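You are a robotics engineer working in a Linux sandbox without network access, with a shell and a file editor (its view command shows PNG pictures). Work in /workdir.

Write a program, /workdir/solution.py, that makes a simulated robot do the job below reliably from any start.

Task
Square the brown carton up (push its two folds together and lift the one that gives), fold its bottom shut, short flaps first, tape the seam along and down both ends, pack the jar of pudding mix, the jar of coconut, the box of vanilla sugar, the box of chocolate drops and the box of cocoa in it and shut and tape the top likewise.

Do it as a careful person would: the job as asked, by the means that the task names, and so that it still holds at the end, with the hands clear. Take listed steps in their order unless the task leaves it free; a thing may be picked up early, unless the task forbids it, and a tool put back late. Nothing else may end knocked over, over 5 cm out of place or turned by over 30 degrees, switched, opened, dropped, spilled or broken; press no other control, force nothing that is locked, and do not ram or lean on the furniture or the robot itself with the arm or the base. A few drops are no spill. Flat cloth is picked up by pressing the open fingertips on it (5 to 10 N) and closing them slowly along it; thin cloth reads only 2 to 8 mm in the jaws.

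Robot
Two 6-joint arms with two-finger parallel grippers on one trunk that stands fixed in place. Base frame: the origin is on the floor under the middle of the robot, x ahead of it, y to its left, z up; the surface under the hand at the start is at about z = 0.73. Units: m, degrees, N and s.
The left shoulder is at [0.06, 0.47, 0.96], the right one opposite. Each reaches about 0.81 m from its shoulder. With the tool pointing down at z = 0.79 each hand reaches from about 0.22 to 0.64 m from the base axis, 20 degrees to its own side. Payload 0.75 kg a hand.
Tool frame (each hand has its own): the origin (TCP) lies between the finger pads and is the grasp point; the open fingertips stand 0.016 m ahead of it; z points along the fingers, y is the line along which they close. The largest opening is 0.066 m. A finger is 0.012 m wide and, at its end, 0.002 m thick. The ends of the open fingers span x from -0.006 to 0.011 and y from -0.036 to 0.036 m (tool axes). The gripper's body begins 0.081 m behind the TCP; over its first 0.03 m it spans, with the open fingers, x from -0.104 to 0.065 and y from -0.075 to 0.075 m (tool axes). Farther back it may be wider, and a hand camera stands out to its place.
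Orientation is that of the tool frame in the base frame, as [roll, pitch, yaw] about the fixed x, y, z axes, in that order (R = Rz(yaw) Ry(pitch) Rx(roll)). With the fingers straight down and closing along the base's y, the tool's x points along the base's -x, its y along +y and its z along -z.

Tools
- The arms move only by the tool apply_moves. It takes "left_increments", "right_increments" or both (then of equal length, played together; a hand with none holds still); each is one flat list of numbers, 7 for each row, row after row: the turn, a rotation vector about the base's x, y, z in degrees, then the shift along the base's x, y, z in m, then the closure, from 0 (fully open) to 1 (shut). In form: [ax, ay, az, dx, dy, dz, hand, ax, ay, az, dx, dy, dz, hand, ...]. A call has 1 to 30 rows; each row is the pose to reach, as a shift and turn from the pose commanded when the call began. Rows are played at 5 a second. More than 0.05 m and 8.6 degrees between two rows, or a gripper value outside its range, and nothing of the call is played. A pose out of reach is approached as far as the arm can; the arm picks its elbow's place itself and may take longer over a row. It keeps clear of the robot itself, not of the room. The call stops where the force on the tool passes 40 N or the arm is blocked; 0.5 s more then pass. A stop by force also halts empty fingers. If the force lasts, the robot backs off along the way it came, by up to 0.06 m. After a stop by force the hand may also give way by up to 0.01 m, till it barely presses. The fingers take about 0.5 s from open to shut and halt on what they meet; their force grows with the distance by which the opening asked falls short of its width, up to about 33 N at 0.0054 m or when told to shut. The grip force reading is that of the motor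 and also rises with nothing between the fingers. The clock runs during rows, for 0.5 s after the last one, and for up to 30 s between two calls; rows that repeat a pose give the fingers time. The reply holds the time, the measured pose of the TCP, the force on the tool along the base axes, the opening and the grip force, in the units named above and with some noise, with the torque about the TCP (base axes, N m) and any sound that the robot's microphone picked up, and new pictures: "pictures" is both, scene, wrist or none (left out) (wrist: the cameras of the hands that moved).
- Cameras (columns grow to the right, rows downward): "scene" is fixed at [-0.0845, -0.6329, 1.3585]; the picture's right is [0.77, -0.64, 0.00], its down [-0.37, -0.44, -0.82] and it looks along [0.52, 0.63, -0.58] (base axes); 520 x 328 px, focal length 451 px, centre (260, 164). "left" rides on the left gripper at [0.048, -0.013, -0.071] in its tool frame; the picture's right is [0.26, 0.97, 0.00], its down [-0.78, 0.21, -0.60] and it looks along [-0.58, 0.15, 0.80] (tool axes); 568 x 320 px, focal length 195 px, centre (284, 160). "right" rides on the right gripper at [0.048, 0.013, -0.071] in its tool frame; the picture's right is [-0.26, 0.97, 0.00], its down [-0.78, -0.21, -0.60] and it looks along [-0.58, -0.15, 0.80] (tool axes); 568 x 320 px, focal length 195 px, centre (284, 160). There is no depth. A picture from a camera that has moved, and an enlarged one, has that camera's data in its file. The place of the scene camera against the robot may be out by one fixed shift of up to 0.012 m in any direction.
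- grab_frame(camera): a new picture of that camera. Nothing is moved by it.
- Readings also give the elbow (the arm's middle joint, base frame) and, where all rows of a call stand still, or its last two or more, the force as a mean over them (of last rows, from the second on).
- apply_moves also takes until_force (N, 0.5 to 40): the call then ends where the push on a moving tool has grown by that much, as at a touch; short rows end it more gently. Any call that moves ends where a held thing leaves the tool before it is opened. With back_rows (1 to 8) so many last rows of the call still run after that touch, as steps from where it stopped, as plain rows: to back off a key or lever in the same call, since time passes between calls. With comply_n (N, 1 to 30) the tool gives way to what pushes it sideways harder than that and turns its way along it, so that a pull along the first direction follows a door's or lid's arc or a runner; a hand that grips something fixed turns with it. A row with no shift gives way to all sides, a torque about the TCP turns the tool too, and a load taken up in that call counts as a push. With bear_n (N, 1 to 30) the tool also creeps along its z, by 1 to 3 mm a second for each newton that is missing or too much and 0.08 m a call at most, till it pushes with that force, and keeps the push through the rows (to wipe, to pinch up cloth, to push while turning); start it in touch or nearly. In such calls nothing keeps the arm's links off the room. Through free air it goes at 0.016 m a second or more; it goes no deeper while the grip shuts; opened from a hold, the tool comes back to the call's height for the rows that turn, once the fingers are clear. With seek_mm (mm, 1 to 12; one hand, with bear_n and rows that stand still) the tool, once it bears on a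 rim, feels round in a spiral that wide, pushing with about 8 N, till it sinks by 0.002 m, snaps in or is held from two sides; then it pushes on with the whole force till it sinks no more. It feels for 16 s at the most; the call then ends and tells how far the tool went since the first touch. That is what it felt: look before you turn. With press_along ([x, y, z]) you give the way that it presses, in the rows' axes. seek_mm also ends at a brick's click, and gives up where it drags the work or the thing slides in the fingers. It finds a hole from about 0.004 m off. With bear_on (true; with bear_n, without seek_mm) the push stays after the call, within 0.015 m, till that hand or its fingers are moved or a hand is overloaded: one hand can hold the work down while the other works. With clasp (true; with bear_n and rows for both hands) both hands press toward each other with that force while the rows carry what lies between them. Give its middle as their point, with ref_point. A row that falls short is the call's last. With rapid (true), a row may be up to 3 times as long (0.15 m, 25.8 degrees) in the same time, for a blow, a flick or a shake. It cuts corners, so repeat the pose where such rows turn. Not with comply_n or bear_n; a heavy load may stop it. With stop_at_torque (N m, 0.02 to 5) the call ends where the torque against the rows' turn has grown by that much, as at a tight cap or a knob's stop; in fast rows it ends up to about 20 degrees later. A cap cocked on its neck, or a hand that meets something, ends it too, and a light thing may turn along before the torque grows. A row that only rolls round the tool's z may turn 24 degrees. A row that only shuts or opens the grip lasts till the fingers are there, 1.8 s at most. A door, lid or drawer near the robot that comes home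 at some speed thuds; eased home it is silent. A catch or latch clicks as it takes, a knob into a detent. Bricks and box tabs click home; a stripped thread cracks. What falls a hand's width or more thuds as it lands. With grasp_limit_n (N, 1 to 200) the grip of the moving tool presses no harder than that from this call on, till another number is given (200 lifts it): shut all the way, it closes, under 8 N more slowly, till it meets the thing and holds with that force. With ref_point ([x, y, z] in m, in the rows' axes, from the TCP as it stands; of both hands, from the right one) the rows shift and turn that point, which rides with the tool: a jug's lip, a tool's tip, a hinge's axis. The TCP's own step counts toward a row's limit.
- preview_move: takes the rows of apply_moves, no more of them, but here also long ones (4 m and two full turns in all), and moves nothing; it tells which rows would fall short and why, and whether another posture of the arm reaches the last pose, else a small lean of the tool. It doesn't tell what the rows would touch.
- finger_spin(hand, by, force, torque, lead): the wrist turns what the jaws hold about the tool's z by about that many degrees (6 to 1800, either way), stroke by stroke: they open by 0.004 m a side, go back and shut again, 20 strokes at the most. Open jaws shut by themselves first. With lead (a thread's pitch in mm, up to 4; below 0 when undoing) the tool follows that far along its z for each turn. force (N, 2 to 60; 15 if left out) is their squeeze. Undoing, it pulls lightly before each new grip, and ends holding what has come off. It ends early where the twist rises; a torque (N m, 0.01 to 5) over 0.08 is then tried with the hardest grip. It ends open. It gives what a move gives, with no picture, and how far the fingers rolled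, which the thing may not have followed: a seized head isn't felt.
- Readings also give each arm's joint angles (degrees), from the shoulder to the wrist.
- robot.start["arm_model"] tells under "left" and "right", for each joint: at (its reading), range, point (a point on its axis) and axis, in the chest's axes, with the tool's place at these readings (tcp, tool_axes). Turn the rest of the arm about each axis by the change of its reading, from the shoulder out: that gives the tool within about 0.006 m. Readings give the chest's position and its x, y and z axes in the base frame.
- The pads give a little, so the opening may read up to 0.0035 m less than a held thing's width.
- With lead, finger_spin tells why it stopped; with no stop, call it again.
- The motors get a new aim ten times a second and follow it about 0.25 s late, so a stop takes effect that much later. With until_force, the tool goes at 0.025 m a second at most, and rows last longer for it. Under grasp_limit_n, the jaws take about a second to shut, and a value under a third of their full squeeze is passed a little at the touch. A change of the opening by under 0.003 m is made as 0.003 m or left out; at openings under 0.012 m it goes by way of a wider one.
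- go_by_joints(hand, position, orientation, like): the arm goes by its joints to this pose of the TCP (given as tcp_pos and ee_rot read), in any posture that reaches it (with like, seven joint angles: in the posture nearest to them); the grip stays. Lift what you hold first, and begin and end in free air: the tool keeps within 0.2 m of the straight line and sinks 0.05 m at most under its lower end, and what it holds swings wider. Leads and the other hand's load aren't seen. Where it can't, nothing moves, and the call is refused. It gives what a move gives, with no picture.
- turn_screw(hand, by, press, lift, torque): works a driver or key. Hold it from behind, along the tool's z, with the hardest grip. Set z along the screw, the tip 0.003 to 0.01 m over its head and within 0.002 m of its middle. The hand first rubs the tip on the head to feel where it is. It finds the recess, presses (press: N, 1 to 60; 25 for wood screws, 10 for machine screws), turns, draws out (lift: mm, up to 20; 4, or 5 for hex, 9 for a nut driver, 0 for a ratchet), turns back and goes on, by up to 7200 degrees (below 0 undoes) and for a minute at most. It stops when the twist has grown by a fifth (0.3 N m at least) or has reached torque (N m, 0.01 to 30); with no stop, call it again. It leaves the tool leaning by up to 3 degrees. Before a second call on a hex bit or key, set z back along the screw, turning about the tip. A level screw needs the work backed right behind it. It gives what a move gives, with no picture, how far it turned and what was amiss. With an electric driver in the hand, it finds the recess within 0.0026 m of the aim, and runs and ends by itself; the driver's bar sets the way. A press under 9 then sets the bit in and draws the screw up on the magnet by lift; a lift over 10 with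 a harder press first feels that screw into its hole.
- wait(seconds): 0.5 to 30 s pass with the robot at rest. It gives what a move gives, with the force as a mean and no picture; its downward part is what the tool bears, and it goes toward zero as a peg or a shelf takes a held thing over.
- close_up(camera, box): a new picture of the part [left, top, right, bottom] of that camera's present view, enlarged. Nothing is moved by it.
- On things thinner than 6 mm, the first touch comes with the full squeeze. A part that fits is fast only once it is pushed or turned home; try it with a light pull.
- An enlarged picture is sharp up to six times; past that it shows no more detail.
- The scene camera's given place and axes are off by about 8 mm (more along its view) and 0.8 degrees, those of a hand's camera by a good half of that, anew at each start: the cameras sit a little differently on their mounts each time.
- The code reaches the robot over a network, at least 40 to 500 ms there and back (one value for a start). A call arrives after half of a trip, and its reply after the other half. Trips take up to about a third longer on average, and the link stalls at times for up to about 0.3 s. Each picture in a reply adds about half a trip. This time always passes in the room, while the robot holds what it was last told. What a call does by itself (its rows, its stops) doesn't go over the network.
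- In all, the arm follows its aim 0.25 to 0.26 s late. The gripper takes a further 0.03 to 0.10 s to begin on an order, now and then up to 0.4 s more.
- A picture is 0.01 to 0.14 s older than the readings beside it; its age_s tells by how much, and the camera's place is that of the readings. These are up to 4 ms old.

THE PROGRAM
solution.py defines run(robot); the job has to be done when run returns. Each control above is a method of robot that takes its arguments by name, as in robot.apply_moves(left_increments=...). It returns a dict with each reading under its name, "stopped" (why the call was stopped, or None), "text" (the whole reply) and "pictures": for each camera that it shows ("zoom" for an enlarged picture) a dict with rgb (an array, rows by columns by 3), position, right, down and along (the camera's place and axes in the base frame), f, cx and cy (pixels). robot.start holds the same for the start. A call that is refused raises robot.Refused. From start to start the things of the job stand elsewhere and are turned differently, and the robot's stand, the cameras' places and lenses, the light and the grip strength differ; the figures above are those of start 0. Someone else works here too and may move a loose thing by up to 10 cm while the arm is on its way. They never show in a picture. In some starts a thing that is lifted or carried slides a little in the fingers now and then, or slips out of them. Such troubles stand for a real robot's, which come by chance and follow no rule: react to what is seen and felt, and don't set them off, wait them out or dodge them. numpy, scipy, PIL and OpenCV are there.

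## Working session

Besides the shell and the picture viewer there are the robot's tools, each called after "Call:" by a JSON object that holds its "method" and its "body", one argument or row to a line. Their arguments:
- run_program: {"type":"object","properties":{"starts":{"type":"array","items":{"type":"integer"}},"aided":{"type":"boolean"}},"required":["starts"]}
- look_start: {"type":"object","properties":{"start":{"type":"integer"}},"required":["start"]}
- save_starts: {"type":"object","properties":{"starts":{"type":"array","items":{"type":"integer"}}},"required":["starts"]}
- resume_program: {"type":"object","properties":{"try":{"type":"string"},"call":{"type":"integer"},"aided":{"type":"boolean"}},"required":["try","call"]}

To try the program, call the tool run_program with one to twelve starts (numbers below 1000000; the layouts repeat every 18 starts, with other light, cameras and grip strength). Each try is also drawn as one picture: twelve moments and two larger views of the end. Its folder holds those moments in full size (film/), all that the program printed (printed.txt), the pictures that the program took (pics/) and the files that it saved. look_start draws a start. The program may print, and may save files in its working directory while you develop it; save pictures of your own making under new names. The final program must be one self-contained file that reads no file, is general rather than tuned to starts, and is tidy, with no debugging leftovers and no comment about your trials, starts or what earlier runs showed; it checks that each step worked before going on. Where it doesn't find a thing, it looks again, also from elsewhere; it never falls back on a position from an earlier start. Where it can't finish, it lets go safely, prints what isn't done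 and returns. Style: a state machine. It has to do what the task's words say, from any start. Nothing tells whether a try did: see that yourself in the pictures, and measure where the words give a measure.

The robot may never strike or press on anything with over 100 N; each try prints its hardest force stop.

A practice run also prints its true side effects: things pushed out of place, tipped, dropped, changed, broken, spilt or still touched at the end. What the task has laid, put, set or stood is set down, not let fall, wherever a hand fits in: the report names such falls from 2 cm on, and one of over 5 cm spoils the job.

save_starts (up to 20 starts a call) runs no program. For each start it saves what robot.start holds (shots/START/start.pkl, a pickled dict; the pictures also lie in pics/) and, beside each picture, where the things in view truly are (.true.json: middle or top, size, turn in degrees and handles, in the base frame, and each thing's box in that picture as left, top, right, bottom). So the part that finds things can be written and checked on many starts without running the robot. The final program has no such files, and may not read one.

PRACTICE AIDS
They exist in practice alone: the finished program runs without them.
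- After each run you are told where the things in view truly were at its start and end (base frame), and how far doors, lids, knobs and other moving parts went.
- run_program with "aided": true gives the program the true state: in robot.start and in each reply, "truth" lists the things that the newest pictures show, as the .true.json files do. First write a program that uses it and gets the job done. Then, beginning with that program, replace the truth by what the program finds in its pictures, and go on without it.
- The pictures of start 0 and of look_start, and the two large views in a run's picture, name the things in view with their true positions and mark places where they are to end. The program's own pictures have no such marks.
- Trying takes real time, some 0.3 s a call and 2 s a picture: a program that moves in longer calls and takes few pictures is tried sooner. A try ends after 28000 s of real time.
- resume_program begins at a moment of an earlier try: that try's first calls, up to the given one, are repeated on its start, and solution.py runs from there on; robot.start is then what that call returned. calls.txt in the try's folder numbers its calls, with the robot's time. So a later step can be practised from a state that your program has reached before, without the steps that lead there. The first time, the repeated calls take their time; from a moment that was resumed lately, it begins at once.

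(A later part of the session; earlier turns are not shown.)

```bash
cd /workdir; cat src/c_vis.py
```

```text
# ---------------------------------------------------------------- seeing

LENS = {LEFT: np.array([0.048, -0.013, -0.071]), RIGHT: np.array([0.048, 0.013, -0.071])}
LENS_AXES = {LEFT: np.array([[.2567, .9665, 0], [-.7748, .206, -.5977], [-.5778, .153, .8017]]),
             RIGHT: np.array([[-.2567, .9665, 0], [-.7748, -.206, -.5977], [-.5778, -.153, .8017]])}
WRIST_FOCAL, WRIST_PICTURE = 195., (568, 320)
# How far joint zeros, a camera's place and its turn may be out.
HAND_SPREAD = np.array([1, 0.5, 0.5, 2.5, 2, 2] + [0.004] * 3 + [0.45] * 3)
SCENE_SPREAD = np.array([0.012] * 3 + [0.8] * 3)
# The outlines of the fingers, shut and open, in the left hand's picture.
FINGER_OUTLINES = [([(290, 113), (190, 140), (110, 115), (20, 230), (20, 330), (290, 330)],
                    [(234, 95), (130, 92), (0, 85), (-50, 230), (-50, 330), (145, 330)]),
                   ([(284, 113), (385, 175), (440, 175), (540, 230), (540, 330), (284, 330)],
                    [(335, 128), (480, 185), (540, 200), (620, 230), (620, 330), (350, 330)])]
STAND_EDGE = np.array([[0.135, y, 0.8, 0.03] for y in np.arange(-0.7, 0.7, 0.04)])
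# The range of hue, and the least strength, of each colour.
COLOURS = {'brown': (30, 70, 0.26), 'yellow': (66, 105, 0.26), 'red': (-35, 27, 0.2), 'green': (105, 200, 0.12),
           'warm': (-30, 75, 0.26)}
CELL = 0.004


def soft(value, low, high, width):
    return np.clip(np.minimum(value - low, high - value) / width + 0.5, 0, 1)


def sample(image, at):
    return map_coordinates(image, [at[..., 1], at[..., 0]], order=1, mode='nearest')


def finger_mask(hand, opening):
    mask = np.zeros(WRIST_PICTURE[::-1], np.uint8)
    for shut, wide in FINGER_OUTLINES:
        outline = np.array(shut) + np.subtract(wide, shut) * opening / OPEN
        if hand == RIGHT:
            outline[:, 0] = WRIST_PICTURE[0] - outline[:, 0]
        cv2.fillPoly(mask, [outline.astype(np.int32)], 1)
    return cv2.dilate(mask, np.ones((7, 7), np.uint8))


def lens_pose(hand, q, errors):
    """Place and axes of a hand's camera, from the read joint angles and the hand's errors."""
    arm = links(hand, q + errors[:6])
    return arm.p + arm.R @ (LENS[hand] + errors[6:9]), LENS_AXES[hand] @ (arm.R @ turn(errors[9:])).T


def project(points, pose, focal=WRIST_FOCAL, centre=np.divide(WRIST_PICTURE, 2)):
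    local = (points - pose[0]) @ pose[1].T
    return local[..., :2] / np.maximum(local[..., 2:], 1e-3) * focal + centre - 0.5, local[..., 2]


def gaze(hand, target, azimuth, dip, distance, roll=0):
    """The goal from which a hand's camera sees the target just over its open fingertips."""
    ray = tool(azimuth, dip, roll)
    R = ray @ Ry(22)
    return Goal(target - ray[:, 2] * distance - R @ LENS[hand], R, OPEN)


class View:
    """A picture, with the robot's own parts masked out."""
    weight, spacing, inset = 1, 6, 0.5

    def __init__(self, camera, picture, rig, errors):
        self.camera, self.rgb = camera, picture['rgb']
        self.focal, self.centre = picture['f'], np.array([picture['cx'], picture['cy']])
        self.given = np.array(picture['position']), np.array([picture[k] for k in ('right', 'down', 'along')])
        self.blind = np.zeros(self.rgb.shape[:2], np.uint8)
        self.scores = {}
        balls = [STAND_EDGE] + [rig.arm[hand].balls(rig.joints(hand)) for hand in HANDS if hand != camera]
        if camera in HANDS:
            self.q, self.opening = rig.arm[camera].read_joints(rig.reading), rig.opening(camera)
            self.blind = finger_mask(camera, self.opening)
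            balls.append(moved(rig.arm[camera].load, *rig.pose(camera)))
        self.pose = self.corrected(errors)
        balls = np.vstack(balls)
        for at, depth, radius in zip(*self.project(balls[:, :3]), balls[:, 3]):
            if depth > 0.03 and np.abs(at).max() < 2000:
                cv2.circle(self.blind, at.astype(int).tolist(), int(1.3 * radius * self.focal / depth) + 3, 1, -1)

    def corrected(self, errors):
        p, axes = self.given
        if self.camera not in HANDS:
            return p + errors[:3], turn(errors[3:]) @ axes
        read, true = lens_pose(self.camera, self.q, np.zeros(12)), lens_pose(self.camera, self.q, errors)
        return true[0] + p - read[0], axes @ np.linalg.solve(read[1], true[1])

    def project(self, points, pose=None):
        return project(points, pose or self.pose, self.focal, self.centre)

    @cached_property
    def colours(self):
        """Hue, strength of colour and brightness of each pixel, freed of the light's cast."""
        light = cv2.GaussianBlur(self.rgb.astype(np.float32), (0, 0), 0.7) + 4
        ratios, bright = -np.diff(np.log(light), axis=2), light.max(2)
        grey = (np.abs(ratios).max(2) < 0.2) & (bright > 70) & (bright < 245) & (self.blind == 0)
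        if grey.sum() > 500:
            ratios -= np.median(ratios[grey], axis=0)
        hue = wrap(np.degrees(np.arctan2(ratios[..., 1], ratios[..., 0])) - 80) + 80
        return hue, np.hypot(ratios[..., 0], ratios[..., 1]), bright

    def score(self, colour):
        """How much each pixel is of that colour, from 0 to 1."""
        if colour not in self.scores:
            hue, strength, bright = self.colours
            if colour == 'bare':
                rough = cv2.morphologyEx(np.log(bright), cv2.MORPH_GRADIENT, np.ones((3, 3), np.uint8))
                plain = np.maximum(soft(strength, -1, 0.25, 0.1), soft(hue, 35, 72, 6) * soft(strength, 0, 0.9, 0.1))
                self.scores[colour] = plain * soft(rough, -1, 0.3, 0.1) * (bright > 45)
            else:
                low, high, least = COLOURS[colour]
                score = soft(hue, low, high, 10) * soft(strength, least, 9, least / 2)
                gaps = np.ones((1, 1) if colour in ('brown', 'warm') else (5, 5), np.uint8)
                self.scores[colour] = cv2.morphologyEx(score, cv2.MORPH_CLOSE, gaps)
        return self.scores[colour]


class FingerView(View):
    """A hand's open fingertips, dark against the mean of many pictures, seen in its tool frame."""
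    weight, spacing, inset = 3, 3, 0

    def __init__(self, views):
        self.camera, self.focal, self.centre = views[0].camera, views[0].focal, views[0].centre
        grey = np.mean([view.rgb.mean(2) for view in views], axis=0)
        dark, light = np.percentile(grey[100:200, 150:420], 20), np.median(grey[90:170, 250:320])
        self.dark = np.clip((light - grey) / (light - dark) * 1.6 - 0.4, 0, 1)
        self.blind = np.ones_like(views[0].blind)
        self.blind[70:200, 150:420] = 0
        inner = np.mean([view.opening for view in views]) / 2 + 0.0005
        sections = (0.016, 0.005, 0.0003), (-0.024, 0.0129, 0.0185)
        self.parts = [np.array([[0.0031 + x, side * (inner + y), z] for z, half, thick in sections
                                for x in (-half, half) for y in (0, thick)]) for side in (-1, 1)]

    def corrected(self, errors):
        return LENS[self.camera] + errors[6:9], LENS_AXES[self.camera] @ turn(errors[9:]).T

    def score(self, colour):
        return self.dark


class Edges(NamedTuple):
    """Points of a model's outline, each between two of its corners, and where a picture shows them."""
    first: np.ndarray
    second: np.ndarray
    share: np.ndarray
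    outward: np.ndarray
    found: np.ndarray
    sought: int

    def misses(self, view, pose, corners):
        points = corners[self.first] * (1 - self.share) + corners[self.second] * self.share
        return ((view.project(points, pose)[0] - self.found) * self.outward).sum(1)


def find_edges(view, pose, parts, colour, reach):
    """Seeks the outline of convex parts in a picture, up to `reach` pixels to either side."""
    size, corners = np.array(view.blind.shape[::-1]), np.vstack(parts)
    pixels, depth = view.project(corners, pose)
    covered, rows, begin = np.zeros_like(view.blind), [np.zeros((0, 5))], 0
    for part in parts:
        own = np.arange(begin, begin + len(part))
        begin += len(part)
        if depth[own].min() < 0.02:
            continue
        hull = own[cv2.convexHull(pixels[own].astype(np.float32), returnPoints=False).ravel()]
        cv2.fillConvexPoly(covered, np.round(pixels[hull] * 16).astype(np.int32), 1, shift=4)
        for a, b in zip(hull, np.roll(hull, -1)):
            side = pixels[b] - pixels[a]
            count = int(min(norm(side), 600) / view.spacing + 0.8)
            if count:
                outward = unit([side[1], -side[0]])
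                outward *= np.sign(outward @ (pixels[a] - pixels[own].mean(0)))
                rows.append(np.c_[np.tile([a, b, *outward], (count, 1)), (np.arange(count) + 0.5) / count])
    rows = np.vstack(rows)
    a, b, outward, share = rows[:, 0].astype(int), rows[:, 1].astype(int), rows[:, 2:4], rows[:, 4:]
    at = view.project(corners[a] * (1 - share) + corners[b] * share, pose)[0]
    keep = (((at > 2) & (at < size - 3)).all(1) & (sample(view.blind, at) == 0)
            & (sample(covered, at + outward * 2) == 0) & (sample(covered, at + outward * 5) == 0))
    a, b, outward, share, at = a[keep], b[keep], outward[keep], share[keep], at[keep]
    offsets = np.arange(-reach - 4, reach + 4.1)
    lines = at[:, None] + outward[:, None] * offsets[:, None]
    sums = np.cumsum(sample(view.score(colour), lines), axis=1)
    drop = (sums[:, 3:-5] - sums[:, :-8] - sums[:, 7:-1] + sums[:, 4:-4]) / 3
    hidden = (sample(view.blind, lines) > 0) | ((lines < 1) | (lines > size - 2)).any(2)
    drop[hidden[:, 4:-4] | hidden[:, 1:-7] | hidden[:, 7:-1]] = 0
    best = np.argmax(drop * (1 - 0.3 * (offsets[4:-4] / reach) ** 2), axis=1)
    keep, offset = drop[np.arange(len(best)), best] > 0.4, offsets[4:-4][best]
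    lines = at[:, None] + outward[:, None] * (offset[:, None] + np.arange(-2.5, 2.6))[..., None]
    slope = np.maximum(-np.diff(sample(view.score(colour), lines), axis=1), 0) + 1e-6
    found = at + outward * (offset + slope @ np.arange(-2, 2.1) / slope.sum(1) + view.inset)[:, None]
    return Edges(a[keep], b[keep], share[keep], outward[keep], found[keep], len(at))


class Fit(NamedTuple):
    x: np.ndarray
    quality: float     # the share of the visible outline that the pictures bear out
    doubt: np.ndarray  # the standard error of each number


def fit(views, model, x, spread, colour, reaches):
    """Fits the numbers x, known to within `spread`; model(x) gives parts and camera pose for each view."""
    x, spread = np.array(x, float), np.array(spread, float)
    guess, quality, normal = x.copy(), 0., np.eye(len(x))
    for reach in reaches:
        edges = [find_edges(view, pose, parts, colour, reach) for view, (parts, pose) in zip(views, model(x))]

        def misses(x):
            return np.concatenate([edge.misses(view, pose, np.vstack(parts))
                                   for view, edge, (parts, pose) in zip(views, edges, model(x))])

        miss = misses(x)
        if len(miss) < 8:
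            return Fit(x, 0., spread)
        slopes = np.array([(misses(x + nudge) - miss) * 100 for nudge in np.diag(spread) / 100]).T
        trust = np.concatenate([np.full(len(edge.first), view.weight) for view, edge in zip(views, edges)])
        change, scale = np.zeros(len(x)), max(0.8, reach / 6)
        for _ in range(6):
            weights = trust / (scale ** 2 + (miss + slopes @ change) ** 2) / 9
            normal = slopes.T @ (slopes * weights[:, None]) + np.eye(len(x))
            change = np.linalg.solve(normal, -slopes.T @ (weights * miss) - (x - guess) / spread)
        x = x + change * spread
        quality = (np.abs(miss + slopes @ change) < 1.8).sum() / sum(edge.sought for edge in edges)
    return Fit(x, quality, np.sqrt(np.diag(np.linalg.inv(normal))) * spread)


def placed(parts, x, y, yaw):
    return [on_table(x, y) + part @ Rz(yaw).T for part in parts]


def fit_shape(views, shape, x, spread, colour, reaches):
    """Fits x, y, yaw and whatever else shape() takes."""
    def model(x):
        parts = placed(shape(*x[3:]), *x[:3])
        return [(parts, view.pose) for view in views]
    return fit(views, model, x, spread, colour, reaches)


class Chart:
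    """How much of a colour the views show, on average, in each cell of a level plane."""

    def __init__(self, views, colour, height, area):
        self.corner = np.array([area[0], area[2]])
        self.xy = np.stack(np.meshgrid(np.arange(*area[:2], CELL), np.arange(*area[2:], CELL)), axis=2)
        points = np.dstack([self.xy, np.full(self.xy.shape[:2], TABLE + height)])
        total, self.seen = 0, 0
        for view in views:
            pixels, depth = view.project(points)
            pixels = np.clip(pixels, -9, 2000).astype(np.float32)
            weight = cv2.remap(1 - view.blind, pixels, None, cv2.INTER_NEAREST) * (depth > 0.03) / (np.abs(depth) + 0.2)
            total = total + weight * cv2.remap(view.score(colour).astype(np.float32), pixels, None, cv2.INTER_LINEAR)
            self.seen = self.seen + weight
        self.share = (total / np.maximum(self.seen, 1e-6)).astype(np.float32)

    def matches(self, parts, yaws, count=1):
        """The places (x, y, yaw, contrast) where the parts' footprint stands out best from its rim."""
        half = int(np.linalg.norm(np.vstack(parts)[:, :2], axis=1).max() / CELL) + 5
        contrast = []
        for yaw in yaws:
            inside = np.zeros((len(parts), 2 * half + 1, 2 * half + 1), np.uint8)
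            for mask, part in zip(inside, placed(parts, 0, 0, yaw)):
                outline = cv2.convexHull(np.round((part[:, :2] / CELL + half) * 16).astype(np.int32))
                cv2.fillConvexPoly(mask, outline, 1, shift=4)
            rim = cv2.dilate(inside.max(0), np.ones((7, 7), np.uint8)) - inside.max(0)
            kernel = np.mean([mask / mask.sum() for mask in inside], axis=0) - 0.6 * rim / rim.sum()
            contrast.append(cv2.filter2D(self.share, -1, kernel, borderType=cv2.BORDER_CONSTANT))
        best, which, places = np.max(contrast, axis=0), np.argmax(contrast, axis=0), []
        for _ in range(count):
            cell = np.unravel_index(best.argmax(), best.shape)
            places.append(np.array([*self.xy[cell], yaws[which[cell]], best[cell]]))
            best[np.linalg.norm(self.xy - self.xy[cell], axis=2) < 0.04] = -1
        return places

    def around(self, x, y, radius):
        return self.share[np.linalg.norm(self.xy - [x, y], axis=2) < radius]


class Sight:
    """The cameras, and the errors of their mounts and of the arms' joint zeros."""

    def __init__(self, rig):
        self.rig = rig
        self.errors = {LEFT: np.zeros(12), RIGHT: np.zeros(12), 'scene': np.zeros(6)}

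    def look(self, *cameras):
        return [View(camera, self.rig.call('grab_frame', camera=camera)['pictures'][camera], self.rig,
                     self.errors[camera]) for camera in cameras]

    def telling_goals(self, hand, outline, count):
        """Goals whose pictures of an outline on the table together tell most about a hand's errors."""
        dice, mask, middle, options = np.random.default_rng(1), finger_mask(hand, OPEN), outline.mean(0), []
        spread = np.r_[HAND_SPREAD, 0.01, 0.01, 1]

        def picture(q, x):
            points = middle + (outline - middle) @ Rz(x[14]).T + [x[12], x[13], 0]
            return project(points, lens_pose(hand, q, x[:12]))[0]

        for _ in range(3000):
            goal = gaze(hand, middle + np.r_[dice.uniform(-0.07, 0.07, 2), 0],
                        heading(middle - SHOULDER[hand]) + dice.uniform(-60, 60), dice.uniform(25, 80),
                        dice.uniform(0.2, 0.42), dice.uniform(-110, 110))
            q = joints_for(hand, goal.p, goal.R)
            if not easy(q) or self.rig.room(hand, q) < 0.03:
                continue
            pixels = picture(q, np.zeros(15))
            seen = ((pixels > 4) & (pixels < np.subtract(WRIST_PICTURE, 4))).all(1) & (sample(mask, pixels) == 0)
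            if seen.mean() > 0.55:
                slopes = np.array([(picture(q, nudge) - pixels)[seen].ravel() * 50 for nudge in np.diag(spread) / 100])
                options.append((slopes @ slopes.T, q, goal))
            if len(options) == 120:
                break
        known, chosen = np.eye(15), []
        for _ in range(min(count, len(options))):
            chosen.append(options.pop(np.argmax([np.linalg.slogdet(known + gain)[1] for gain, _, _ in options])))
            known += chosen[-1][0]
        start = self.rig.arm[hand].q
        tour = min(itertools.permutations(chosen), key=lambda tour: np.abs(
            np.diff([start] + [q for _, q, _ in tour], axis=0)).max(1, initial=0).sum())
        return [goal for _, _, goal in tour]

    def calibrate(self, views, parts, place):
        """Finds the errors together with the place (x, y, yaw) of a known brown shape."""
        fingers = [FingerView([view for view in views if view.camera == hand]) for hand in HANDS]

        def errors(x):
            return {LEFT: x[3:15], RIGHT: x[15:27], 'scene': x[27:]}

        def model(x):
            shape = placed(parts, *x[:3])
            return [(getattr(view, 'parts', shape), view.corrected(errors(x)[view.camera])) for view in views + fingers]

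        found = fit(views + fingers, model, np.r_[place[:3], np.zeros(30)],
                    np.r_[0.04, 0.04, 6, HAND_SPREAD, HAND_SPREAD, SCENE_SPREAD], 'brown', [30, 20, 14, 9, 6, 4, 3])
        if found.quality < 0.6:
            raise Trouble('the pictures of the carton do not agree')
        self.errors = errors(found.x)
        for hand in HANDS:
            self.rig.arm[hand].rezero(self.errors[hand][:6])
        for view in views:
            view.pose = view.corrected(self.errors[view.camera])
        return found.x[:3]


# ---------------------------------------------------------------- the things

CARD, FLAP, LENGTH, WIDTH = 0.0035, 0.075, 0.22, 0.15
LEAFLET_LEAN = 32


def lying_carton(opened=2.):
    """The carton on its front wall, opened by an angle: x runs along its folds, y to the left."""
    rising, facing = Z * sin(opened) - Y * cos(opened), Y * sin(opened) + Z * cos(opened)
    corner = Z * CARD - Y * LENGTH / 2 - X * 0.1255
    walls = [(corner, Y * LENGTH, -Z, 0), (corner + rising * WIDTH, Y * LENGTH, Z, 0),
             (corner + Y * LENGTH, rising * WIDTH, facing, CARD), (corner, rising * WIDTH, -facing, CARD)]
    return [slab(origin + X * inset, X * (0.251 - 2 * inset), across, outward * CARD)
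            for origin, across, outward, inset in walls]


@dataclass
class Thing:
    """Something on the table, found by the colour of the parts that mark it."""
    name: str
    colour: str
    size: tuple
    marks: list
    level: float
    yaws: range
    place: np.ndarray = None

    @property
    def turns(self):
        """Whether its yaw matters."""
        return len(self.yaws) > 1

    def box(self):
        return standing_box(*self.place, self.size[0] / 2, self.size[1] / 2, self.size[2])

    def fit(self, views, place):
        """The best fit near a place; if it is poor, other yaws are tried."""
        best = None
        for more in (0, 90, 30, -30, 60, -60) if self.yaws[-1] > 90 else (0, 10, -10) if self.turns else (0,):
            found = fit_shape(views, lambda: self.marks, np.add(place, [0, 0, more]), [0.01, 0.01, 12], self.colour,
                              [14, 9, 6, 4, 3])
            best = found if best is None or found.quality > best.quality else best
            if best.quality > 0.85:
                break
        return best

    def candidates(self, views, area, count=1):
        """Fitted places, the likeliest first."""
        fits, level = [], [mark for mark in self.marks if mark[:, 2].min() < self.level]
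        for *place, contrast in Chart(views, self.colour, self.level, area).matches(level, self.yaws, count):
            if contrast > 0.15 or not fits:
                found = self.fit(views, place)
                fits.append(found._replace(quality=found.quality * min(1, contrast / 0.4)))
        return sorted(fits, key=lambda found: -found.quality)


def jar(name):
    return Thing(name, 'yellow', (0.054, 0.054, 0.066), [drum(0, 0, 0.0259, 0.057, 0.066)], 0.062, range(1))


def packet(name, colour, length, width, height):
    shape = block([-length / 2, -width / 2, 0], [length / 2, width / 2, height])
    return Thing(name, colour, (length, width, height), [shape], height * 0.8, range(0, 180, 10))


def goods():
    """In the order of packing: the low row, then the tall one."""
    return [packet('box of chocolate drops', 'red', 0.08, 0.045, 0.038),
            packet('box of vanilla sugar', 'yellow', 0.07, 0.04, 0.036),
            jar('first jar'), packet('box of cocoa', 'green', 0.052, 0.045, 0.062), jar('second jar')]


def tape_gun():
    """Lying on its side; x runs from the handle to the head."""
    handle = block([-0.1535, -0.0286, 0.015], [-0.025, -0.0066, 0.043])
    return Thing('tape gun', 'warm', (0.31, 0.13, 0.055), [handle, drum(0.033, 0.01, 0.053, 0.005, 0.053)],
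                 0.04, range(-180, 180, 6))


def leaflet():
    """Leaning back from its foot, and marked by its three darkest pictures."""
    pictures = ([(0.194, 0.235), (0.111, 0.201), (0.111, 0.145), (0.194, 0.183)],
                [(-0.004, 0.085), (-0.039, 0.106), (-0.094, 0.085), (-0.091, 0.053), (-0.059, 0.033), (-0.006, 0.057)],
                [(-0.105, 0.097), (-0.195, 0.097), (-0.195, 0.035), (-0.105, 0.035)])
    marks = [np.array([[0, y, z] for y, z in outline]) @ Ry(LEAFLET_LEAN).T for outline in pictures]
    return Thing('leaflet', 'brown', (0.19, 0.42, 0.265), marks, 0.057, range(-40, 41, 5))


def around(place, radius):
    return place[0] - radius, place[0] + radius, place[1] - radius, place[1] + radius


def standing_carton(wall_top, shear=0., short_a=0., short_b=0., long_a=0., long_b=0.):
    """The carton on one end, x along its seam; flaps 'a' are at +x and +y, 'b' opposite."""
    along, across = X * (LENGTH / 2 + CARD), (Y + X * np.radians(shear)) * (WIDTH / 2 + CARD)
    parts = [slab(-along - across, 2 * along, 2 * across, Z * wall_top)]
    for out, half, hinge, height, angle in ((X, across, along, -CARD, short_a), (-X, across, -along, -CARD, short_b),
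                                            (Y, along, across, 0, long_a), (-Y, along, -across, 0, long_b)):
        half = half - unit(half) * (CARD + 0.002)
        parts.append(slab(hinge - out * CARD - half + Z * (wall_top + height), 2 * half,
                          (Z * cos(angle) - out * sin(angle)) * FLAP, (out * cos(angle) + Z * sin(angle)) * CARD))
    return parts


class Carton:
    """What is known of the carton: how it rests, and the numbers of its shape and place."""
    HINGE = {'bottom up': 0.176, 'upright': 0.103}

    def __init__(self, rest, numbers):
        self.rest, self.numbers = rest, np.array(numbers, float)

    @property
    def origin(self):
        return on_table(*self.numbers[:2])

    @property
    def yaw(self):
        return self.numbers[2]

    @property
    def axes(self):
        return Rz(self.yaw)

    @property
    def hinge(self):
        """The height of the upper long flaps' creases."""
        return self.HINGE[self.rest]

    def at(self, x, y, z):
        return self.origin + self.axes @ [x, y, z]

    def shape(self, *numbers):
        return lying_carton(*numbers) if self.rest == 'lying' else standing_carton(self.hinge, *numbers)

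    def corners(self):
        return np.vstack(self.shape(*self.numbers[3:]))

    def box(self):
        low, high = self.corners().min(0), self.corners().max(0)
        return Box(self.at(*(low + high) / 2), self.axes, (high - low) / 2)

    def measure(self, views, spread):
        """Fits the numbers to pictures, searching more widely if the carton is not where it was."""
        spread = np.r_[0.015, 0.015, 5, spread]
        found = fit_shape(views, self.shape, self.numbers, spread, 'brown', [20, 12, 7, 4, 3])
        if found.quality < 0.7:
            level = min(self.box().half[2], 0.08)
            places = Chart(views, 'brown', level, around(self.numbers, 0.36)).matches(
                [self.corners()], self.yaw + np.arange(-60, 61, 6), 3)
            for *place, _ in places:
                again = fit_shape(views, self.shape, np.r_[place, self.numbers[3:]], spread * 2, 'brown',
                                  [30, 20, 12, 7, 4, 3])
                found = max(found, again, key=lambda each: each.quality)
        good = found.quality > 0.55 and max(found.doubt[:2]) < 0.003
        if good:
            self.numbers = found.x
        return good
```

```bash
cd /workdir; cat src/d_job.py src/z_run.py build.py
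```

```text
# ---------------------------------------------------------------- the job

WORK_AREA = (0.1, 0.85, -0.85, 0.75)
ATTEMPTS = 4
AFTER_TROUBLE = {'pry': 'judge_opening', 'squeeze': 'judge_opening'}


class Grasp(NamedTuple):
    """A way to take a thing: the hand's goal in the thing's frame, and how askew the hand comes at it."""
    hand: str
    goal: Goal
    askew: np.ndarray = np.eye(3)
    cost: float = 0

    def holding(self, p, R, back=0., width=None):
        """The hand's goal when it holds the thing at that pose, or is drawn back from it."""
        axes = R @ self.goal.R
        return Goal(p + R @ self.goal.p - axes[:, 2] * back, axes, self.goal.width if width is None else width)

    def taking(self, place, back=0., width=None):
        pivot, R = self.goal.p + self.goal.R @ FINGERTIP / 2, Rz(place[2])
        return self.holding(on_table(*place[:2]) + R @ (pivot - self.askew @ pivot), R @ self.askew, back, width)


class Job:
    """The state machine. Each state is a method that returns the name of the next one."""

    def __init__(self, robot):
        self.rig = Rig(robot)
        self.sight = Sight(self.rig)
        self.goods, self.gun = goods(), tape_gun()
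        self.carton = None
        self.holding = {}
        self.troubles = {}
        self.state = 'survey'

    def run(self):
        while self.state:
            self.step()

    def step(self):
        try:
            self.state = getattr(self, self.state)()
        except Trouble as trouble:
            print(f'{self.state}: {trouble}')
            state, self.state = self.state, AFTER_TROUBLE.get(self.state, self.state)
            self.count(state)
            self.withdraw()

    def count(self, name, most=ATTEMPTS):
        self.troubles[name] = self.troubles.get(name, 0) + 1
        if self.troubles[name] > most:
            self.state = None

    def withdraw(self):
        """Gets both hands clear after trouble."""
        rig = self.rig
        for hand in HANDS:
            try:
                arm = rig.arm[hand]
                arm.adopt(rig.reading) if norm(rig.pose(hand)[0] - arm.p) > 0.03 else None
                if rig.room(hand, arm.q) < 0.04:
                    rig.go(rig.by(hand, -arm.R[:, 2] * 0.02), step=0.01)
                    rig.go(rig.by(hand, Z * 0.07 - arm.R[:, 2] * 0.04), step=0.015)
                rig.anchor(hand)
            except Trouble as trouble:
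                print(f'withdrawing: {trouble}')

    # ------------------------------------------------------------ finding things

    def survey(self):
        """Finds everything on the table, and how far the arms and cameras are out."""
        rig, sight = self.rig, self.sight
        rig.obstacles = {'table top': standing_box(0.5, 0, 0, 0.5, 1, 0.09),
                         'leaflet': standing_box(0.8, -0.25, 0, 0.22, 0.4, 0.27),
                         'wall': standing_box(0.3, -1, 0, 1, 0.27, 1)}
        for hand in HANDS:
            rig.anchor(hand)
        rig.travel({LEFT: gaze(LEFT, on_table(0.45, 0.3), -10, 65, 0.4),
                    RIGHT: gaze(RIGHT, on_table(0.45, -0.42), 10, 65, 0.4)})
        views = sight.look('scene', *HANDS)
        flat = lying_carton()
        place, = Chart(views, 'brown', 0.005, (0.1, 0.75, -0.7, 0.3)).matches([np.vstack(flat)], range(-48, 49, 4))
        rim = np.array([[x, y, 0.005] for x in np.linspace(-0.125, 0.125, 4) for y in np.linspace(-0.26, 0.11, 5)
                        if abs(x) > 0.12 or abs(y + 0.075) > 0.18])
        extra = {RIGHT: [(0.5, -0.58, -10)], LEFT: [(0.52, 0.08, -45), (0.45, 0.5, 5)]}
        for hand in (RIGHT, LEFT):
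            goals = sight.telling_goals(hand, placed([rim], *place[:3])[0], 6)
            for goal in goals + [gaze(hand, on_table(x, y), azimuth, 60, 0.33) for x, y, azimuth in extra[hand]]:
                rig.travel({hand: goal})
                views += sight.look(hand)
        self.carton = Carton('lying', [*sight.calibrate(views, flat, place), 2])
        self.find_things(views)
        self.choose_places()
        return 'clear'

    def find_things(self, views):
        x, y = self.carton.origin[:2]
        options = [thing.candidates(views, (0.15, 0.8, y - 0.05, 0.65), 4 if thing.colour == 'yellow' else 1)
                   for thing in self.goods]
        apart = [fits for fits in itertools.product(*options)
                 if all(norm(a.x[:2] - b.x[:2]) > 0.04 for a, b in itertools.combinations(fits, 2))]
        if not apart:
            raise Trouble('the goods cannot be told apart')
        fits = max(apart, key=lambda fits: sum(found.quality for found in fits))
        fits += (self.gun.candidates(views, (0.15, 0.8, -0.9, y - 0.2), 3)[0],)
        for thing, found in zip(self.goods + [self.gun], fits):
            if found.quality < 0.3:
                raise Trouble(f'the {thing.name} is not to be seen')
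            thing.place = found.x
        foot = leaflet().candidates(views, (x + 0.17, 0.95, y - 0.6, y + 0.4), 5)[0].x
        leaning = Rz(foot[2]) @ Ry(LEAFLET_LEAN)
        self.rig.obstacles = {
            'leaflet': Box(on_table(*foot[:2]) + leaning @ [0.05, 0, 0.15], leaning, np.array([0.05, 0.215, 0.16])),
            'wall': standing_box(0.3, self.gun.place[1] - 0.47, 0, 1, 0.3, 1), 'carton': self.carton.box(),
            **{thing.name: thing.box() for thing in self.goods + [self.gun]}}
        self.bare = Chart(views, 'bare', 0, WORK_AREA)

    def choose_places(self):
        """Where the carton is opened, where it is shut and taped, and where it is packed."""
        bare, behind = self.bare, [self.rig.obstacles['leaflet']]
        ahead, rows = bare.xy[0, :, 0], np.median(bare.share[np.abs(bare.xy[:, 0, 1] + 0.2) < 0.4], axis=0)
        self.edge = ahead[(ahead < 0.34) & (rows < 0.4)].max(initial=0.12)
        y = max(-0.15, self.gun.place[1] + 0.4)

        def free(x, balls):
            return x < 0.405 or box_gap(np.array(balls) + [x, y, TABLE, 0], behind) > 0.015

        far = np.arange(np.clip(self.edge + 0.16, 0.43, 0.47), 0.37, -0.01)
        x = next(x for x in far if free(x, [[0.125, v, 0.005, 0] for v in np.arange(-0.26, 0.12, 0.04)]))
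        self.opening_place = np.array([x, y, 0])
        y = min(y, -0.13)
        far = np.arange(np.clip(self.edge + 0.135, 0.41, 0.455), 0.37, -0.01)
        x = next(x for x in far if free(x, [[0.135, 0.01, 0.01, 0], [0.17, -0.1, 0.16, 0.055]]))
        self.work_place = np.array([x, y, 150])
        x = np.clip(self.edge + 0.13, 0.37, 0.45)
        self.packing_place = np.array([x, SHOULDER[LEFT][1] - np.sqrt(0.54 ** 2 - (x - SHOULDER[LEFT][0]) ** 2), 140])

    def viewpoint(self, hand, target, distance, other, swing=0, dips=(50, 38, 62, 28, 74)):
        """A goal in free air from which a hand's camera sees a target."""
        for more, aside, dip in itertools.product((0, 0.06, 0.12, 0.2), (0, 20, -20, 40, -40), dips):
            goal = gaze(hand, target, heading(target - SHOULDER[hand]) + swing + aside, dip, distance + more)
            q = joints_for(hand, goal.p, goal.R)
            if easy(q) and q[2] > 40 and self.rig.room(hand, q, other) > 0.04:
                return goal
        raise Trouble(f'the {hand} hand finds no place to look from')

    def inspect(self, spread=1):
        """Measures the carton with all three cameras, from other places if need be."""
        rig, carton, views = self.rig, self.carton, []
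        for distance, swing in ((0.3, 0), (0.38, 25), (0.34, -25)):
            box, goals, other = carton.box(), {}, None
            for hand in HANDS:
                goals[hand] = self.viewpoint(hand, box.centre, distance + box.half[2] / 2, other, swing)
                other = rig.arm[hand].balls(joints_for(hand, *goals[hand][:2]), OPEN)
            rig.travel(goals)
            views += self.sight.look('scene', *HANDS)
            if carton.measure(views, spread):
                rig.obstacles['carton'] = carton.box()
                return carton
        raise Trouble('the carton cannot be made out')

    def sees(self, thing, views, reach=0.16):
        """Looks for a thing where it was, then round about."""
        found = thing.fit(views, thing.place)
        if found.quality < 0.6:
            others = [other.place[:2] for other in self.goods if other is not thing and other.place is not None]
            fits = [each for each in thing.candidates(views, around(thing.place, reach + thing.size[0] / 2), 3)
                    if all(norm(each.x[:2] - place) > 0.035 for place in others)]
            found = max(fits + [found], key=lambda each: each.quality)
        if found.quality > 0.5:
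            turned = wrap(found.x[2] - thing.place[2], len(thing.yaws) * thing.yaws.step) if thing.turns else 0
            thing.place = np.r_[found.x[:2], thing.place[2] + turned]
            self.rig.obstacles[thing.name] = thing.box()
        return found.quality > 0.5

    def search(self, thing, hand):
        """Looks for a thing from farther off and from other sides."""
        rig, views = self.rig, self.sight.look('scene')
        for swing in (0, 35, -35):
            other = rig.arm[OTHER[hand]].balls(rig.arm[OTHER[hand]].q)
            rig.travel({hand: self.viewpoint(hand, on_table(*thing.place[:2]), 0.3, other, swing, (65, 50, 40))})
            views += self.sight.look(hand)
            if len(views) > 2 and self.sees(thing, views, 0.25):
                return
        raise Trouble(f'the {thing.name} is not to be seen')

    # ------------------------------------------------------------ handling the goods

    def grasps(self, thing, hand, leans=(0, 12, -12, 25, -25, 38, -38), skews=(0, 12, -12, 24, -24), tilts=(0,)):
        """The ways in which a hand can take one of the goods, the best first."""
        length, width, height = thing.size
        lines = itertools.product((0, 180), skews, tilts) if thing.turns else [(a, 0, 0) for a in range(0, 360, 20)]
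        middle, found = Z * (height - (0.02 if height < 0.05 else 0.024)), []
        for (line, skew, tilt), lean in itertools.product(lines, leans):
            R, opening = Rz(line) @ Ry(lean) @ DOWN, min(OPEN, width + 0.022 + (abs(skew) + abs(tilt)) / 2000)
            grasp = Grasp(hand, tips(middle + R[:, 2] * abs(lean) / 6000, R, opening), Rz(skew) @ Rx(tilt))
            path = [grasp.taking(thing.place, back) for back in (0.07, 0.03, 0)]
            room, spare = self.rig.rate(hand, path + [shifted(path[-1], Z * 0.07)], ignore=[thing.name])
            if room > 0.002 and spare > 8:
                q = joints_for(hand, *path[-1][:2])
                cost = (abs(lean) + abs(skew) * 1.5 + abs(tilt) * 2 + abs(q[5]) / 8 + abs(q[3]) / 4
                        + max(0, 25 - spare) * 2 + max(0, 0.014 - room) * 4000 + max(0, 20 - q[4]))
                found.append(grasp._replace(cost=cost))
        return sorted(found, key=lambda grasp: grasp.cost)

    def pick(self, thing, choose):
        """Takes a thing by the first grasp that choose() gives, after a last look from just over it."""
        rig = self.rig
        for _ in range(4):
            grasp, was = first(choose(), f'the {thing.name} cannot be grasped'), thing.place
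            hand = grasp.hand
            rig.travel({hand: grasp.taking(was, 0.07, OPEN)}, settle=1)
            if not self.sees(thing, self.sight.look(hand)):
                self.search(thing, hand)
            elif norm(thing.place[:2] - was[:2]) < 0.012 and abs(thing.place[2] - was[2]) < 10:
                break
        else:
            raise Trouble(f'the {thing.name} does not stay where it is')
        rig.go({hand: grasp.taking(thing.place, 0.035)}, step=0.015, settle=1)
        rig.go({hand: grasp.taking(thing.place)}, step=0.012)
        if norm(rig.pose(hand)[0] - rig.arm[hand].p) > 0.012 or abs(rig.grip(hand, 0) - thing.size[1]) > 0.009:
            rig.grip(hand, OPEN)
            raise Trouble(f'the {thing.name} is not in the fingers')
        note('grip', rig.opening(hand))
        del rig.obstacles[thing.name]
        balls = [[x * (thing.size[0] / 2 - 0.018), y * (thing.size[1] / 2 - 0.018), z, 0.02]
                 for x in (-1, 1) for y in (-1, 1) for z in (0.02, thing.size[2] - 0.02)]
        rig.arm[hand].load = moved(np.array(balls), -grasp.goal.p @ grasp.goal.R, grasp.goal.R.T)
        self.holding[hand] = thing
        rig.go(rig.by(hand, Z * 0.07), step=0.015)
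        self.check_hold(hand)
        return grasp

    def check_hold(self, hand):
        if self.rig.opening(hand) < 0.015:
            raise Trouble(f'the {self.holding[hand].name} has slipped from the fingers')

    def let_go(self, hand, width):
        self.rig.grip(hand, width)
        self.rig.arm[hand].load = np.zeros((0, 4))
        return self.holding.pop(hand)

    def in_the_way(self, thing):
        x, y = thing.place[:2]
        return y < self.packing_place[1] + 0.23 or norm(thing.place[:2] - SHOULDER[LEFT][:2]) > 0.56

    def free_spots(self, thing, hand):
        """Bare spots for a thing: out of the way, or, from the right hand, within the left one's reach."""
        others = [box for name, box in self.rig.obstacles.items() if name != thing.name]
        spots = []
        for x, y in itertools.product(np.arange(self.edge + 0.05, 0.6, 0.02), np.arange(-0.1, 0.68, 0.02)):
            reach = norm([x, y] - SHOULDER[LEFT][:2])
            suits = (0.27 < reach < 0.52 and y > self.packing_place[1] + 0.26) if hand == LEFT else (
                reach < 0.64 and norm([x, y] - SHOULDER[RIGHT][:2]) < 0.66)
            if suits:
                gap = box_gap(np.array([[x, y, TABLE + 0.01, 0.04]]), others)
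                if gap > 0.01 and (hand == RIGHT or self.bare.around(x, y, 0.045).mean() > 0.8):
                    spots.append((y * 0.3 + abs(reach - 0.42) * 0.5 + max(0, 0.045 - gap) * 8, x, y))
        return [spot[1:] for spot in sorted(spots)]

    def clear(self):
        """Puts one of the goods aside that stand where the carton is to be worked on."""
        rig = self.rig
        waiting = [thing for thing in self.goods if thing.place is not None and self.in_the_way(thing)]
        if not waiting:
            return 'position'
        waiting.sort(key=lambda thing: norm(thing.place[:2] - SHOULDER[LEFT][:2]))
        for tilts, hand, thing in itertools.product(((0,), (10, -10, 20, -20)), HANDS, waiting):
            if self.grasps(thing, hand, tilts=tilts):
                break
        self.stand_by(OTHER[hand])
        grasp = self.pick(thing, lambda: self.grasps(thing, hand, tilts=tilts))
        held_yaw = heading(rig.arm[hand].R @ grasp.goal.R.T @ X)
        for (x, y), more in itertools.product(self.free_spots(thing, hand), (0, 30, -30, 60, -60)):
            yaw = held_yaw + heading([x, y] - SHOULDER[hand][:2]) - heading(rig.arm[hand].p - SHOULDER[hand]) + more
            down = grasp.holding(on_table(x, y), Rz(yaw), width=0)
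            away = grasp.holding(on_table(x, y), Rz(yaw), 0.07)
            room, spare = rig.rate(hand, [shifted(down, Z * 0.06), shifted(down, Z * 0.015)._replace(width=OPEN), away])
            if room > 0.012 and spare > 12:
                break
        else:
            raise Trouble(f'there is no room for the {thing.name}')
        rig.travel({hand: shifted(down, Z * 0.06)}, settle=1)
        self.check_hold(hand)
        rig.go({hand: shifted(down, Z * 0.01)}, step=0.015)
        rig.go({hand: shifted(down, -Z * 0.002)}, step=0.006)
        thing.place = np.array([x, y, yaw])
        self.let_go(hand, grasp.goal.width)
        rig.obstacles[thing.name] = thing.box()
        rig.go({hand: away}, step=0.02)
        return 'clear'

    def stand_by(self, hand):
        """Takes a hand back to its own side."""
        p = SHOULDER[hand] + [0.28, 0.03 * MIRROR[hand], 0.03]
        if norm(self.rig.arm[hand].p - p) > 0.16:
            self.rig.travel({hand: Goal(p, tool(0, 80))})

    # ------------------------------------------------------------ squaring the carton up

    def position(self):
        """Slides the flat carton, under two fingertips, to where both hands have room."""
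        rig, carton = self.rig, self.inspect()
        error = self.opening_place - carton.numbers[:3]
        if norm(error[:2]) < 0.015 and abs(error[2]) < 5:
            return 'pry'
        self.count('slide')
        self.stand_by(LEFT)

        def press(part, height, force=0):
            x, y, yaw = carton.numbers[:3] + error * [min(1, part * 1.3), min(1, part * 1.3), part]
            return {RIGHT: tips(on_table(x, y) + Rz(yaw) @ [0, -0.09, height], Rz(yaw) @ DOWN, OPEN, -Z * force)}

        rig.travel(press(0, 0.04), settle=1)
        rig.go(press(0, 0.012), press(0, 0.005, 7), step=0.008)
        rig.go(*[press(part, 0.005, 7) for part in (0.25, 0.5, 0.75, 1)], step=0.012, spin=3)
        rig.go(press(1, 0.02), press(1, 0.07))
        carton.numbers[:3] = self.opening_place
        rig.obstacles['carton'] = carton.box()
        return 'position'

    def pry(self):
        """One fingertip pins the lower layer by the strip of flap that it shows; another lifts the right fold."""
        rig, carton = self.rig, self.carton
        at, v = carton.at, carton.axes[:, 1]
        pinning, lifting = Rz(22) @ frame(-v * cos(48) - Z * sin(48), v) @ Ry(-6), frame(v * cos(52) - Z * sin(52), v)

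        def pin(x, z, force=0):
            return {LEFT: tips(at(x, -0.005, z) + pinning[:, 0] * 0.005, pinning, 0, -Z * force)}

        def wedge(y, z):
            return {RIGHT: finger(at(-0.11, y, z), lifting)}

        def lift(angle, under=0.018):
            return wedge(-0.11 - WIDTH * cos(angle) + under, WIDTH * sin(angle) - 0.008)

        rig.travel({**pin(-0.134, 0.05), **wedge(-0.277, 0.05)})
        rig.go({**pin(-0.134, 0.012), **wedge(-0.277, 0.012)}, settle=1)
        rig.go({**pin(-0.134, -0.003), **wedge(-0.277, -0.002)}, step=0.005)
        table = rig.tip(LEFT)[2] - TABLE
        rig.go(pin(-0.133, table + 0.011), pin(-0.13, table + 0.006), step=0.004, settle=3)
        note('over', (rig.tip(LEFT) - pinning[:, 0] * 0.005 - carton.origin) @ carton.axes - Z * table, look=False)
        rig.go(pin(-0.1205, table + 0.006), step=0.004)
        note('push', (rig.tip(LEFT) - pinning[:, 0] * 0.005 - carton.origin) @ carton.axes - Z * table)
        rig.go(pin(-0.121, table + 0.003, 20), rows=3)
        note('pin', (rig.tip(LEFT) - pinning[:, 0] * 0.005 - carton.origin) @ carton.axes - Z * table)
        if rig.tip(LEFT)[2] < TABLE + table + 0.006:
            rig.go(wedge(-0.252, 0), lift(10, 0.012), lift(20), lift(30), lift(40), lift(47, 0.014), step=0.006)
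            note('lifted')
            rig.wait(4)
            rig.go(lift(40, 0.01), lift(30, 0), lift(22, -0.025), step=0.01)
        rig.go(wedge(-0.29, 0.1), step=0.02)
        rig.go(pin(-0.128, 0.012), pin(-0.14, 0.06), step=0.012)
        carton.numbers[3] = 12
        rig.obstacles['carton'] = carton.box()
        return 'judge_opening'

    def judge_opening(self):
        opened = self.inspect(15).numbers[3]
        following = 'position' if opened < 7 else 'squeeze' if opened < 86 else 'stand'
        self.count('to ' + following)
        return following if self.state else None

    def squeeze(self):
        """Pushes the two folds together, on past square, and holds them there, since they spring back."""
        rig, carton = self.rig, self.carton
        opened, v = carton.numbers[3], carton.axes[:, 1]

        def stop(y, z):
            return {LEFT: tips(carton.at(0, y, z), frame(-v * cos(52) - Z * sin(52), v))}

        def astride(angle, inward=0., lower=0.):
            y = -0.11 - WIDTH * cos(angle) - CARD * sin(angle) + 0.02 / np.tan(np.radians(max(angle, 72)))
            return {RIGHT: finger(carton.at(0, y + inward, WIDTH * sin(angle) - 0.013 - lower),
                                  frame(v * cos(72) - Z * sin(72), v))}

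        def both(angle):
            return {**stop(*np.array([0.111, -0.003]) + np.multiply([0.06, 0.04], np.interp(angle, [92, 110], [0, 1]))),
                    **astride(angle, np.interp(angle, [15, 30, 90, 110], [0.005, 0.012, 0.006, 0]),
                              np.interp(angle, [60, 90], [0, 0.014]))}

        rig.travel({**stop(0.13, 0.06), **astride(opened, -0.022, -0.06)}, settle=1)
        rig.go({**stop(0.125, 0.002), **astride(opened, -0.022)}, step=0.015)
        rig.go(both(opened), step=0.006)
        rig.go(*map(both, np.arange(opened + 3, 122, 3)))
        for angle in range(123, 140, 3):
            note('bend', angle, (rig.tip(RIGHT)[2] - TABLE))
            if rig.tip(RIGHT)[2] < TABLE + 0.121 or norm(rig.reading['right_wrist_force']) > 32:
                break
            rig.go(both(angle))
        rig.wait(24)
        rig.go(*[astride(angle, 0, 0.005) for angle in range(131, 85, -4)], astride(80, 0, -0.01), astride(78, 0, -0.05))
        carton.numbers[3] = 91
        rig.obstacles['carton'] = carton.box()
        return 'judge_opening'

    def stand(self):
        """Takes the carton by its upper bottom flap and stands it bottom up at the work place."""
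        rig, carton = self.rig, self.carton
        self.stand_by(LEFT)
        grip = np.array([-0.088, -WIDTH * cos(carton.numbers[3]), 0.1555])
        middle = np.array([0, grip[1] / 2, 0.0785])

        def carry(R, tilt, part, yaw, width=0., back=0., lift=0.012):
            axes = Rz(carton.yaw + (yaw - carton.yaw) * part) @ Ry(tilt)
            start = carton.at(*middle)
            centre = start + (on_table(*self.work_place[:2]) - start) * min(1, tilt / 90)
            centre[2] = TABLE + 0.1255 * sin(tilt) + 0.0785 * cos(tilt) + lift
            return tips(centre + axes @ (grip - middle - R[:, 2] * back), axes @ R, width)

        plans = []
        for azimuth, side, yaw in itertools.product((0, 15, 30, -15), (-Z, Z), self.work_place[2] - np.array([90, 270])):
            R = frame(Rz(azimuth) @ X, side)
            reach = [carry(R, 0, 0, yaw, 0.04, back, lift) for back, lift in ((0.055, 0.03), (0.055, 0), (0, 0))]
            swing = [carry(R, tilt, 0, yaw) for tilt in range(5, 91, 5)]
            swing += [carry(R, 90, part, yaw) for part in np.linspace(0.1, 1, 10)]
            away = carry(R, 90, 1, yaw, 0.035, 0.055, 0)
            room, spare = rig.rate(RIGHT, reach + swing + [away], ignore=['carton'])
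            plans.append((min(room, 0.02) * 1000 + min(spare, 25) - abs(azimuth) / 10, reach, swing, away))
        merit, reach, swing, away = max(plans, key=lambda plan: plan[0])
        note('merits', np.round([plan[0] for plan in plans]))
        rig.travel({RIGHT: reach[0]})
        rig.go({RIGHT: reach[1]}, settle=1)
        rig.go({RIGHT: reach[2]}, step=0.015, settle=1)
        note('pinch', rig.grip(RIGHT, 0))
        rig.go(*[{RIGHT: goal} for goal in swing])
        note('hanging')
        rig.go(rig.by(RIGHT, -Z * 0.014), step=0.005)
        rig.grip(RIGHT, 0.035)
        rig.go({RIGHT: away}, step=0.015)
        self.carton = Carton('bottom up', [*self.work_place, 0, 0, 0, 0, 0])
        rig.obstacles['carton'] = self.carton.box()
        return 'fold_shorts'

    def fold_shorts(self):
        self.inspect([3, 5, 5, 5, 5])
        return None


def first(options, complaint):
    if not options:
        raise Trouble(complaint)
    return options[0]
def run(robot):
    Job(robot).run()
import glob,sys
src='\n\n'.join(open(f).read() for f in sorted(glob.glob('/workdir/src/*.py')))
if len(sys.argv)>1 and sys.argv[1]=='final': open('/workdir/solution.py','w').write(src)
else:
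    dev=open('/workdir/dev.py').read().replace("exec(open('/workdir/hooks.py').read())",open('/workdir/hooks.py').read())
    if len(sys.argv)>2: dev+=open('/workdir/'+sys.argv[2]).read()
    open('/workdir/solution.py','w').write(src+'\nSTOP_AT=%r\n'%(sys.argv[1] if len(sys.argv)>1 else None)+dev)
compile(open('/workdir/solution.py').read(),'solution.py','exec')
```

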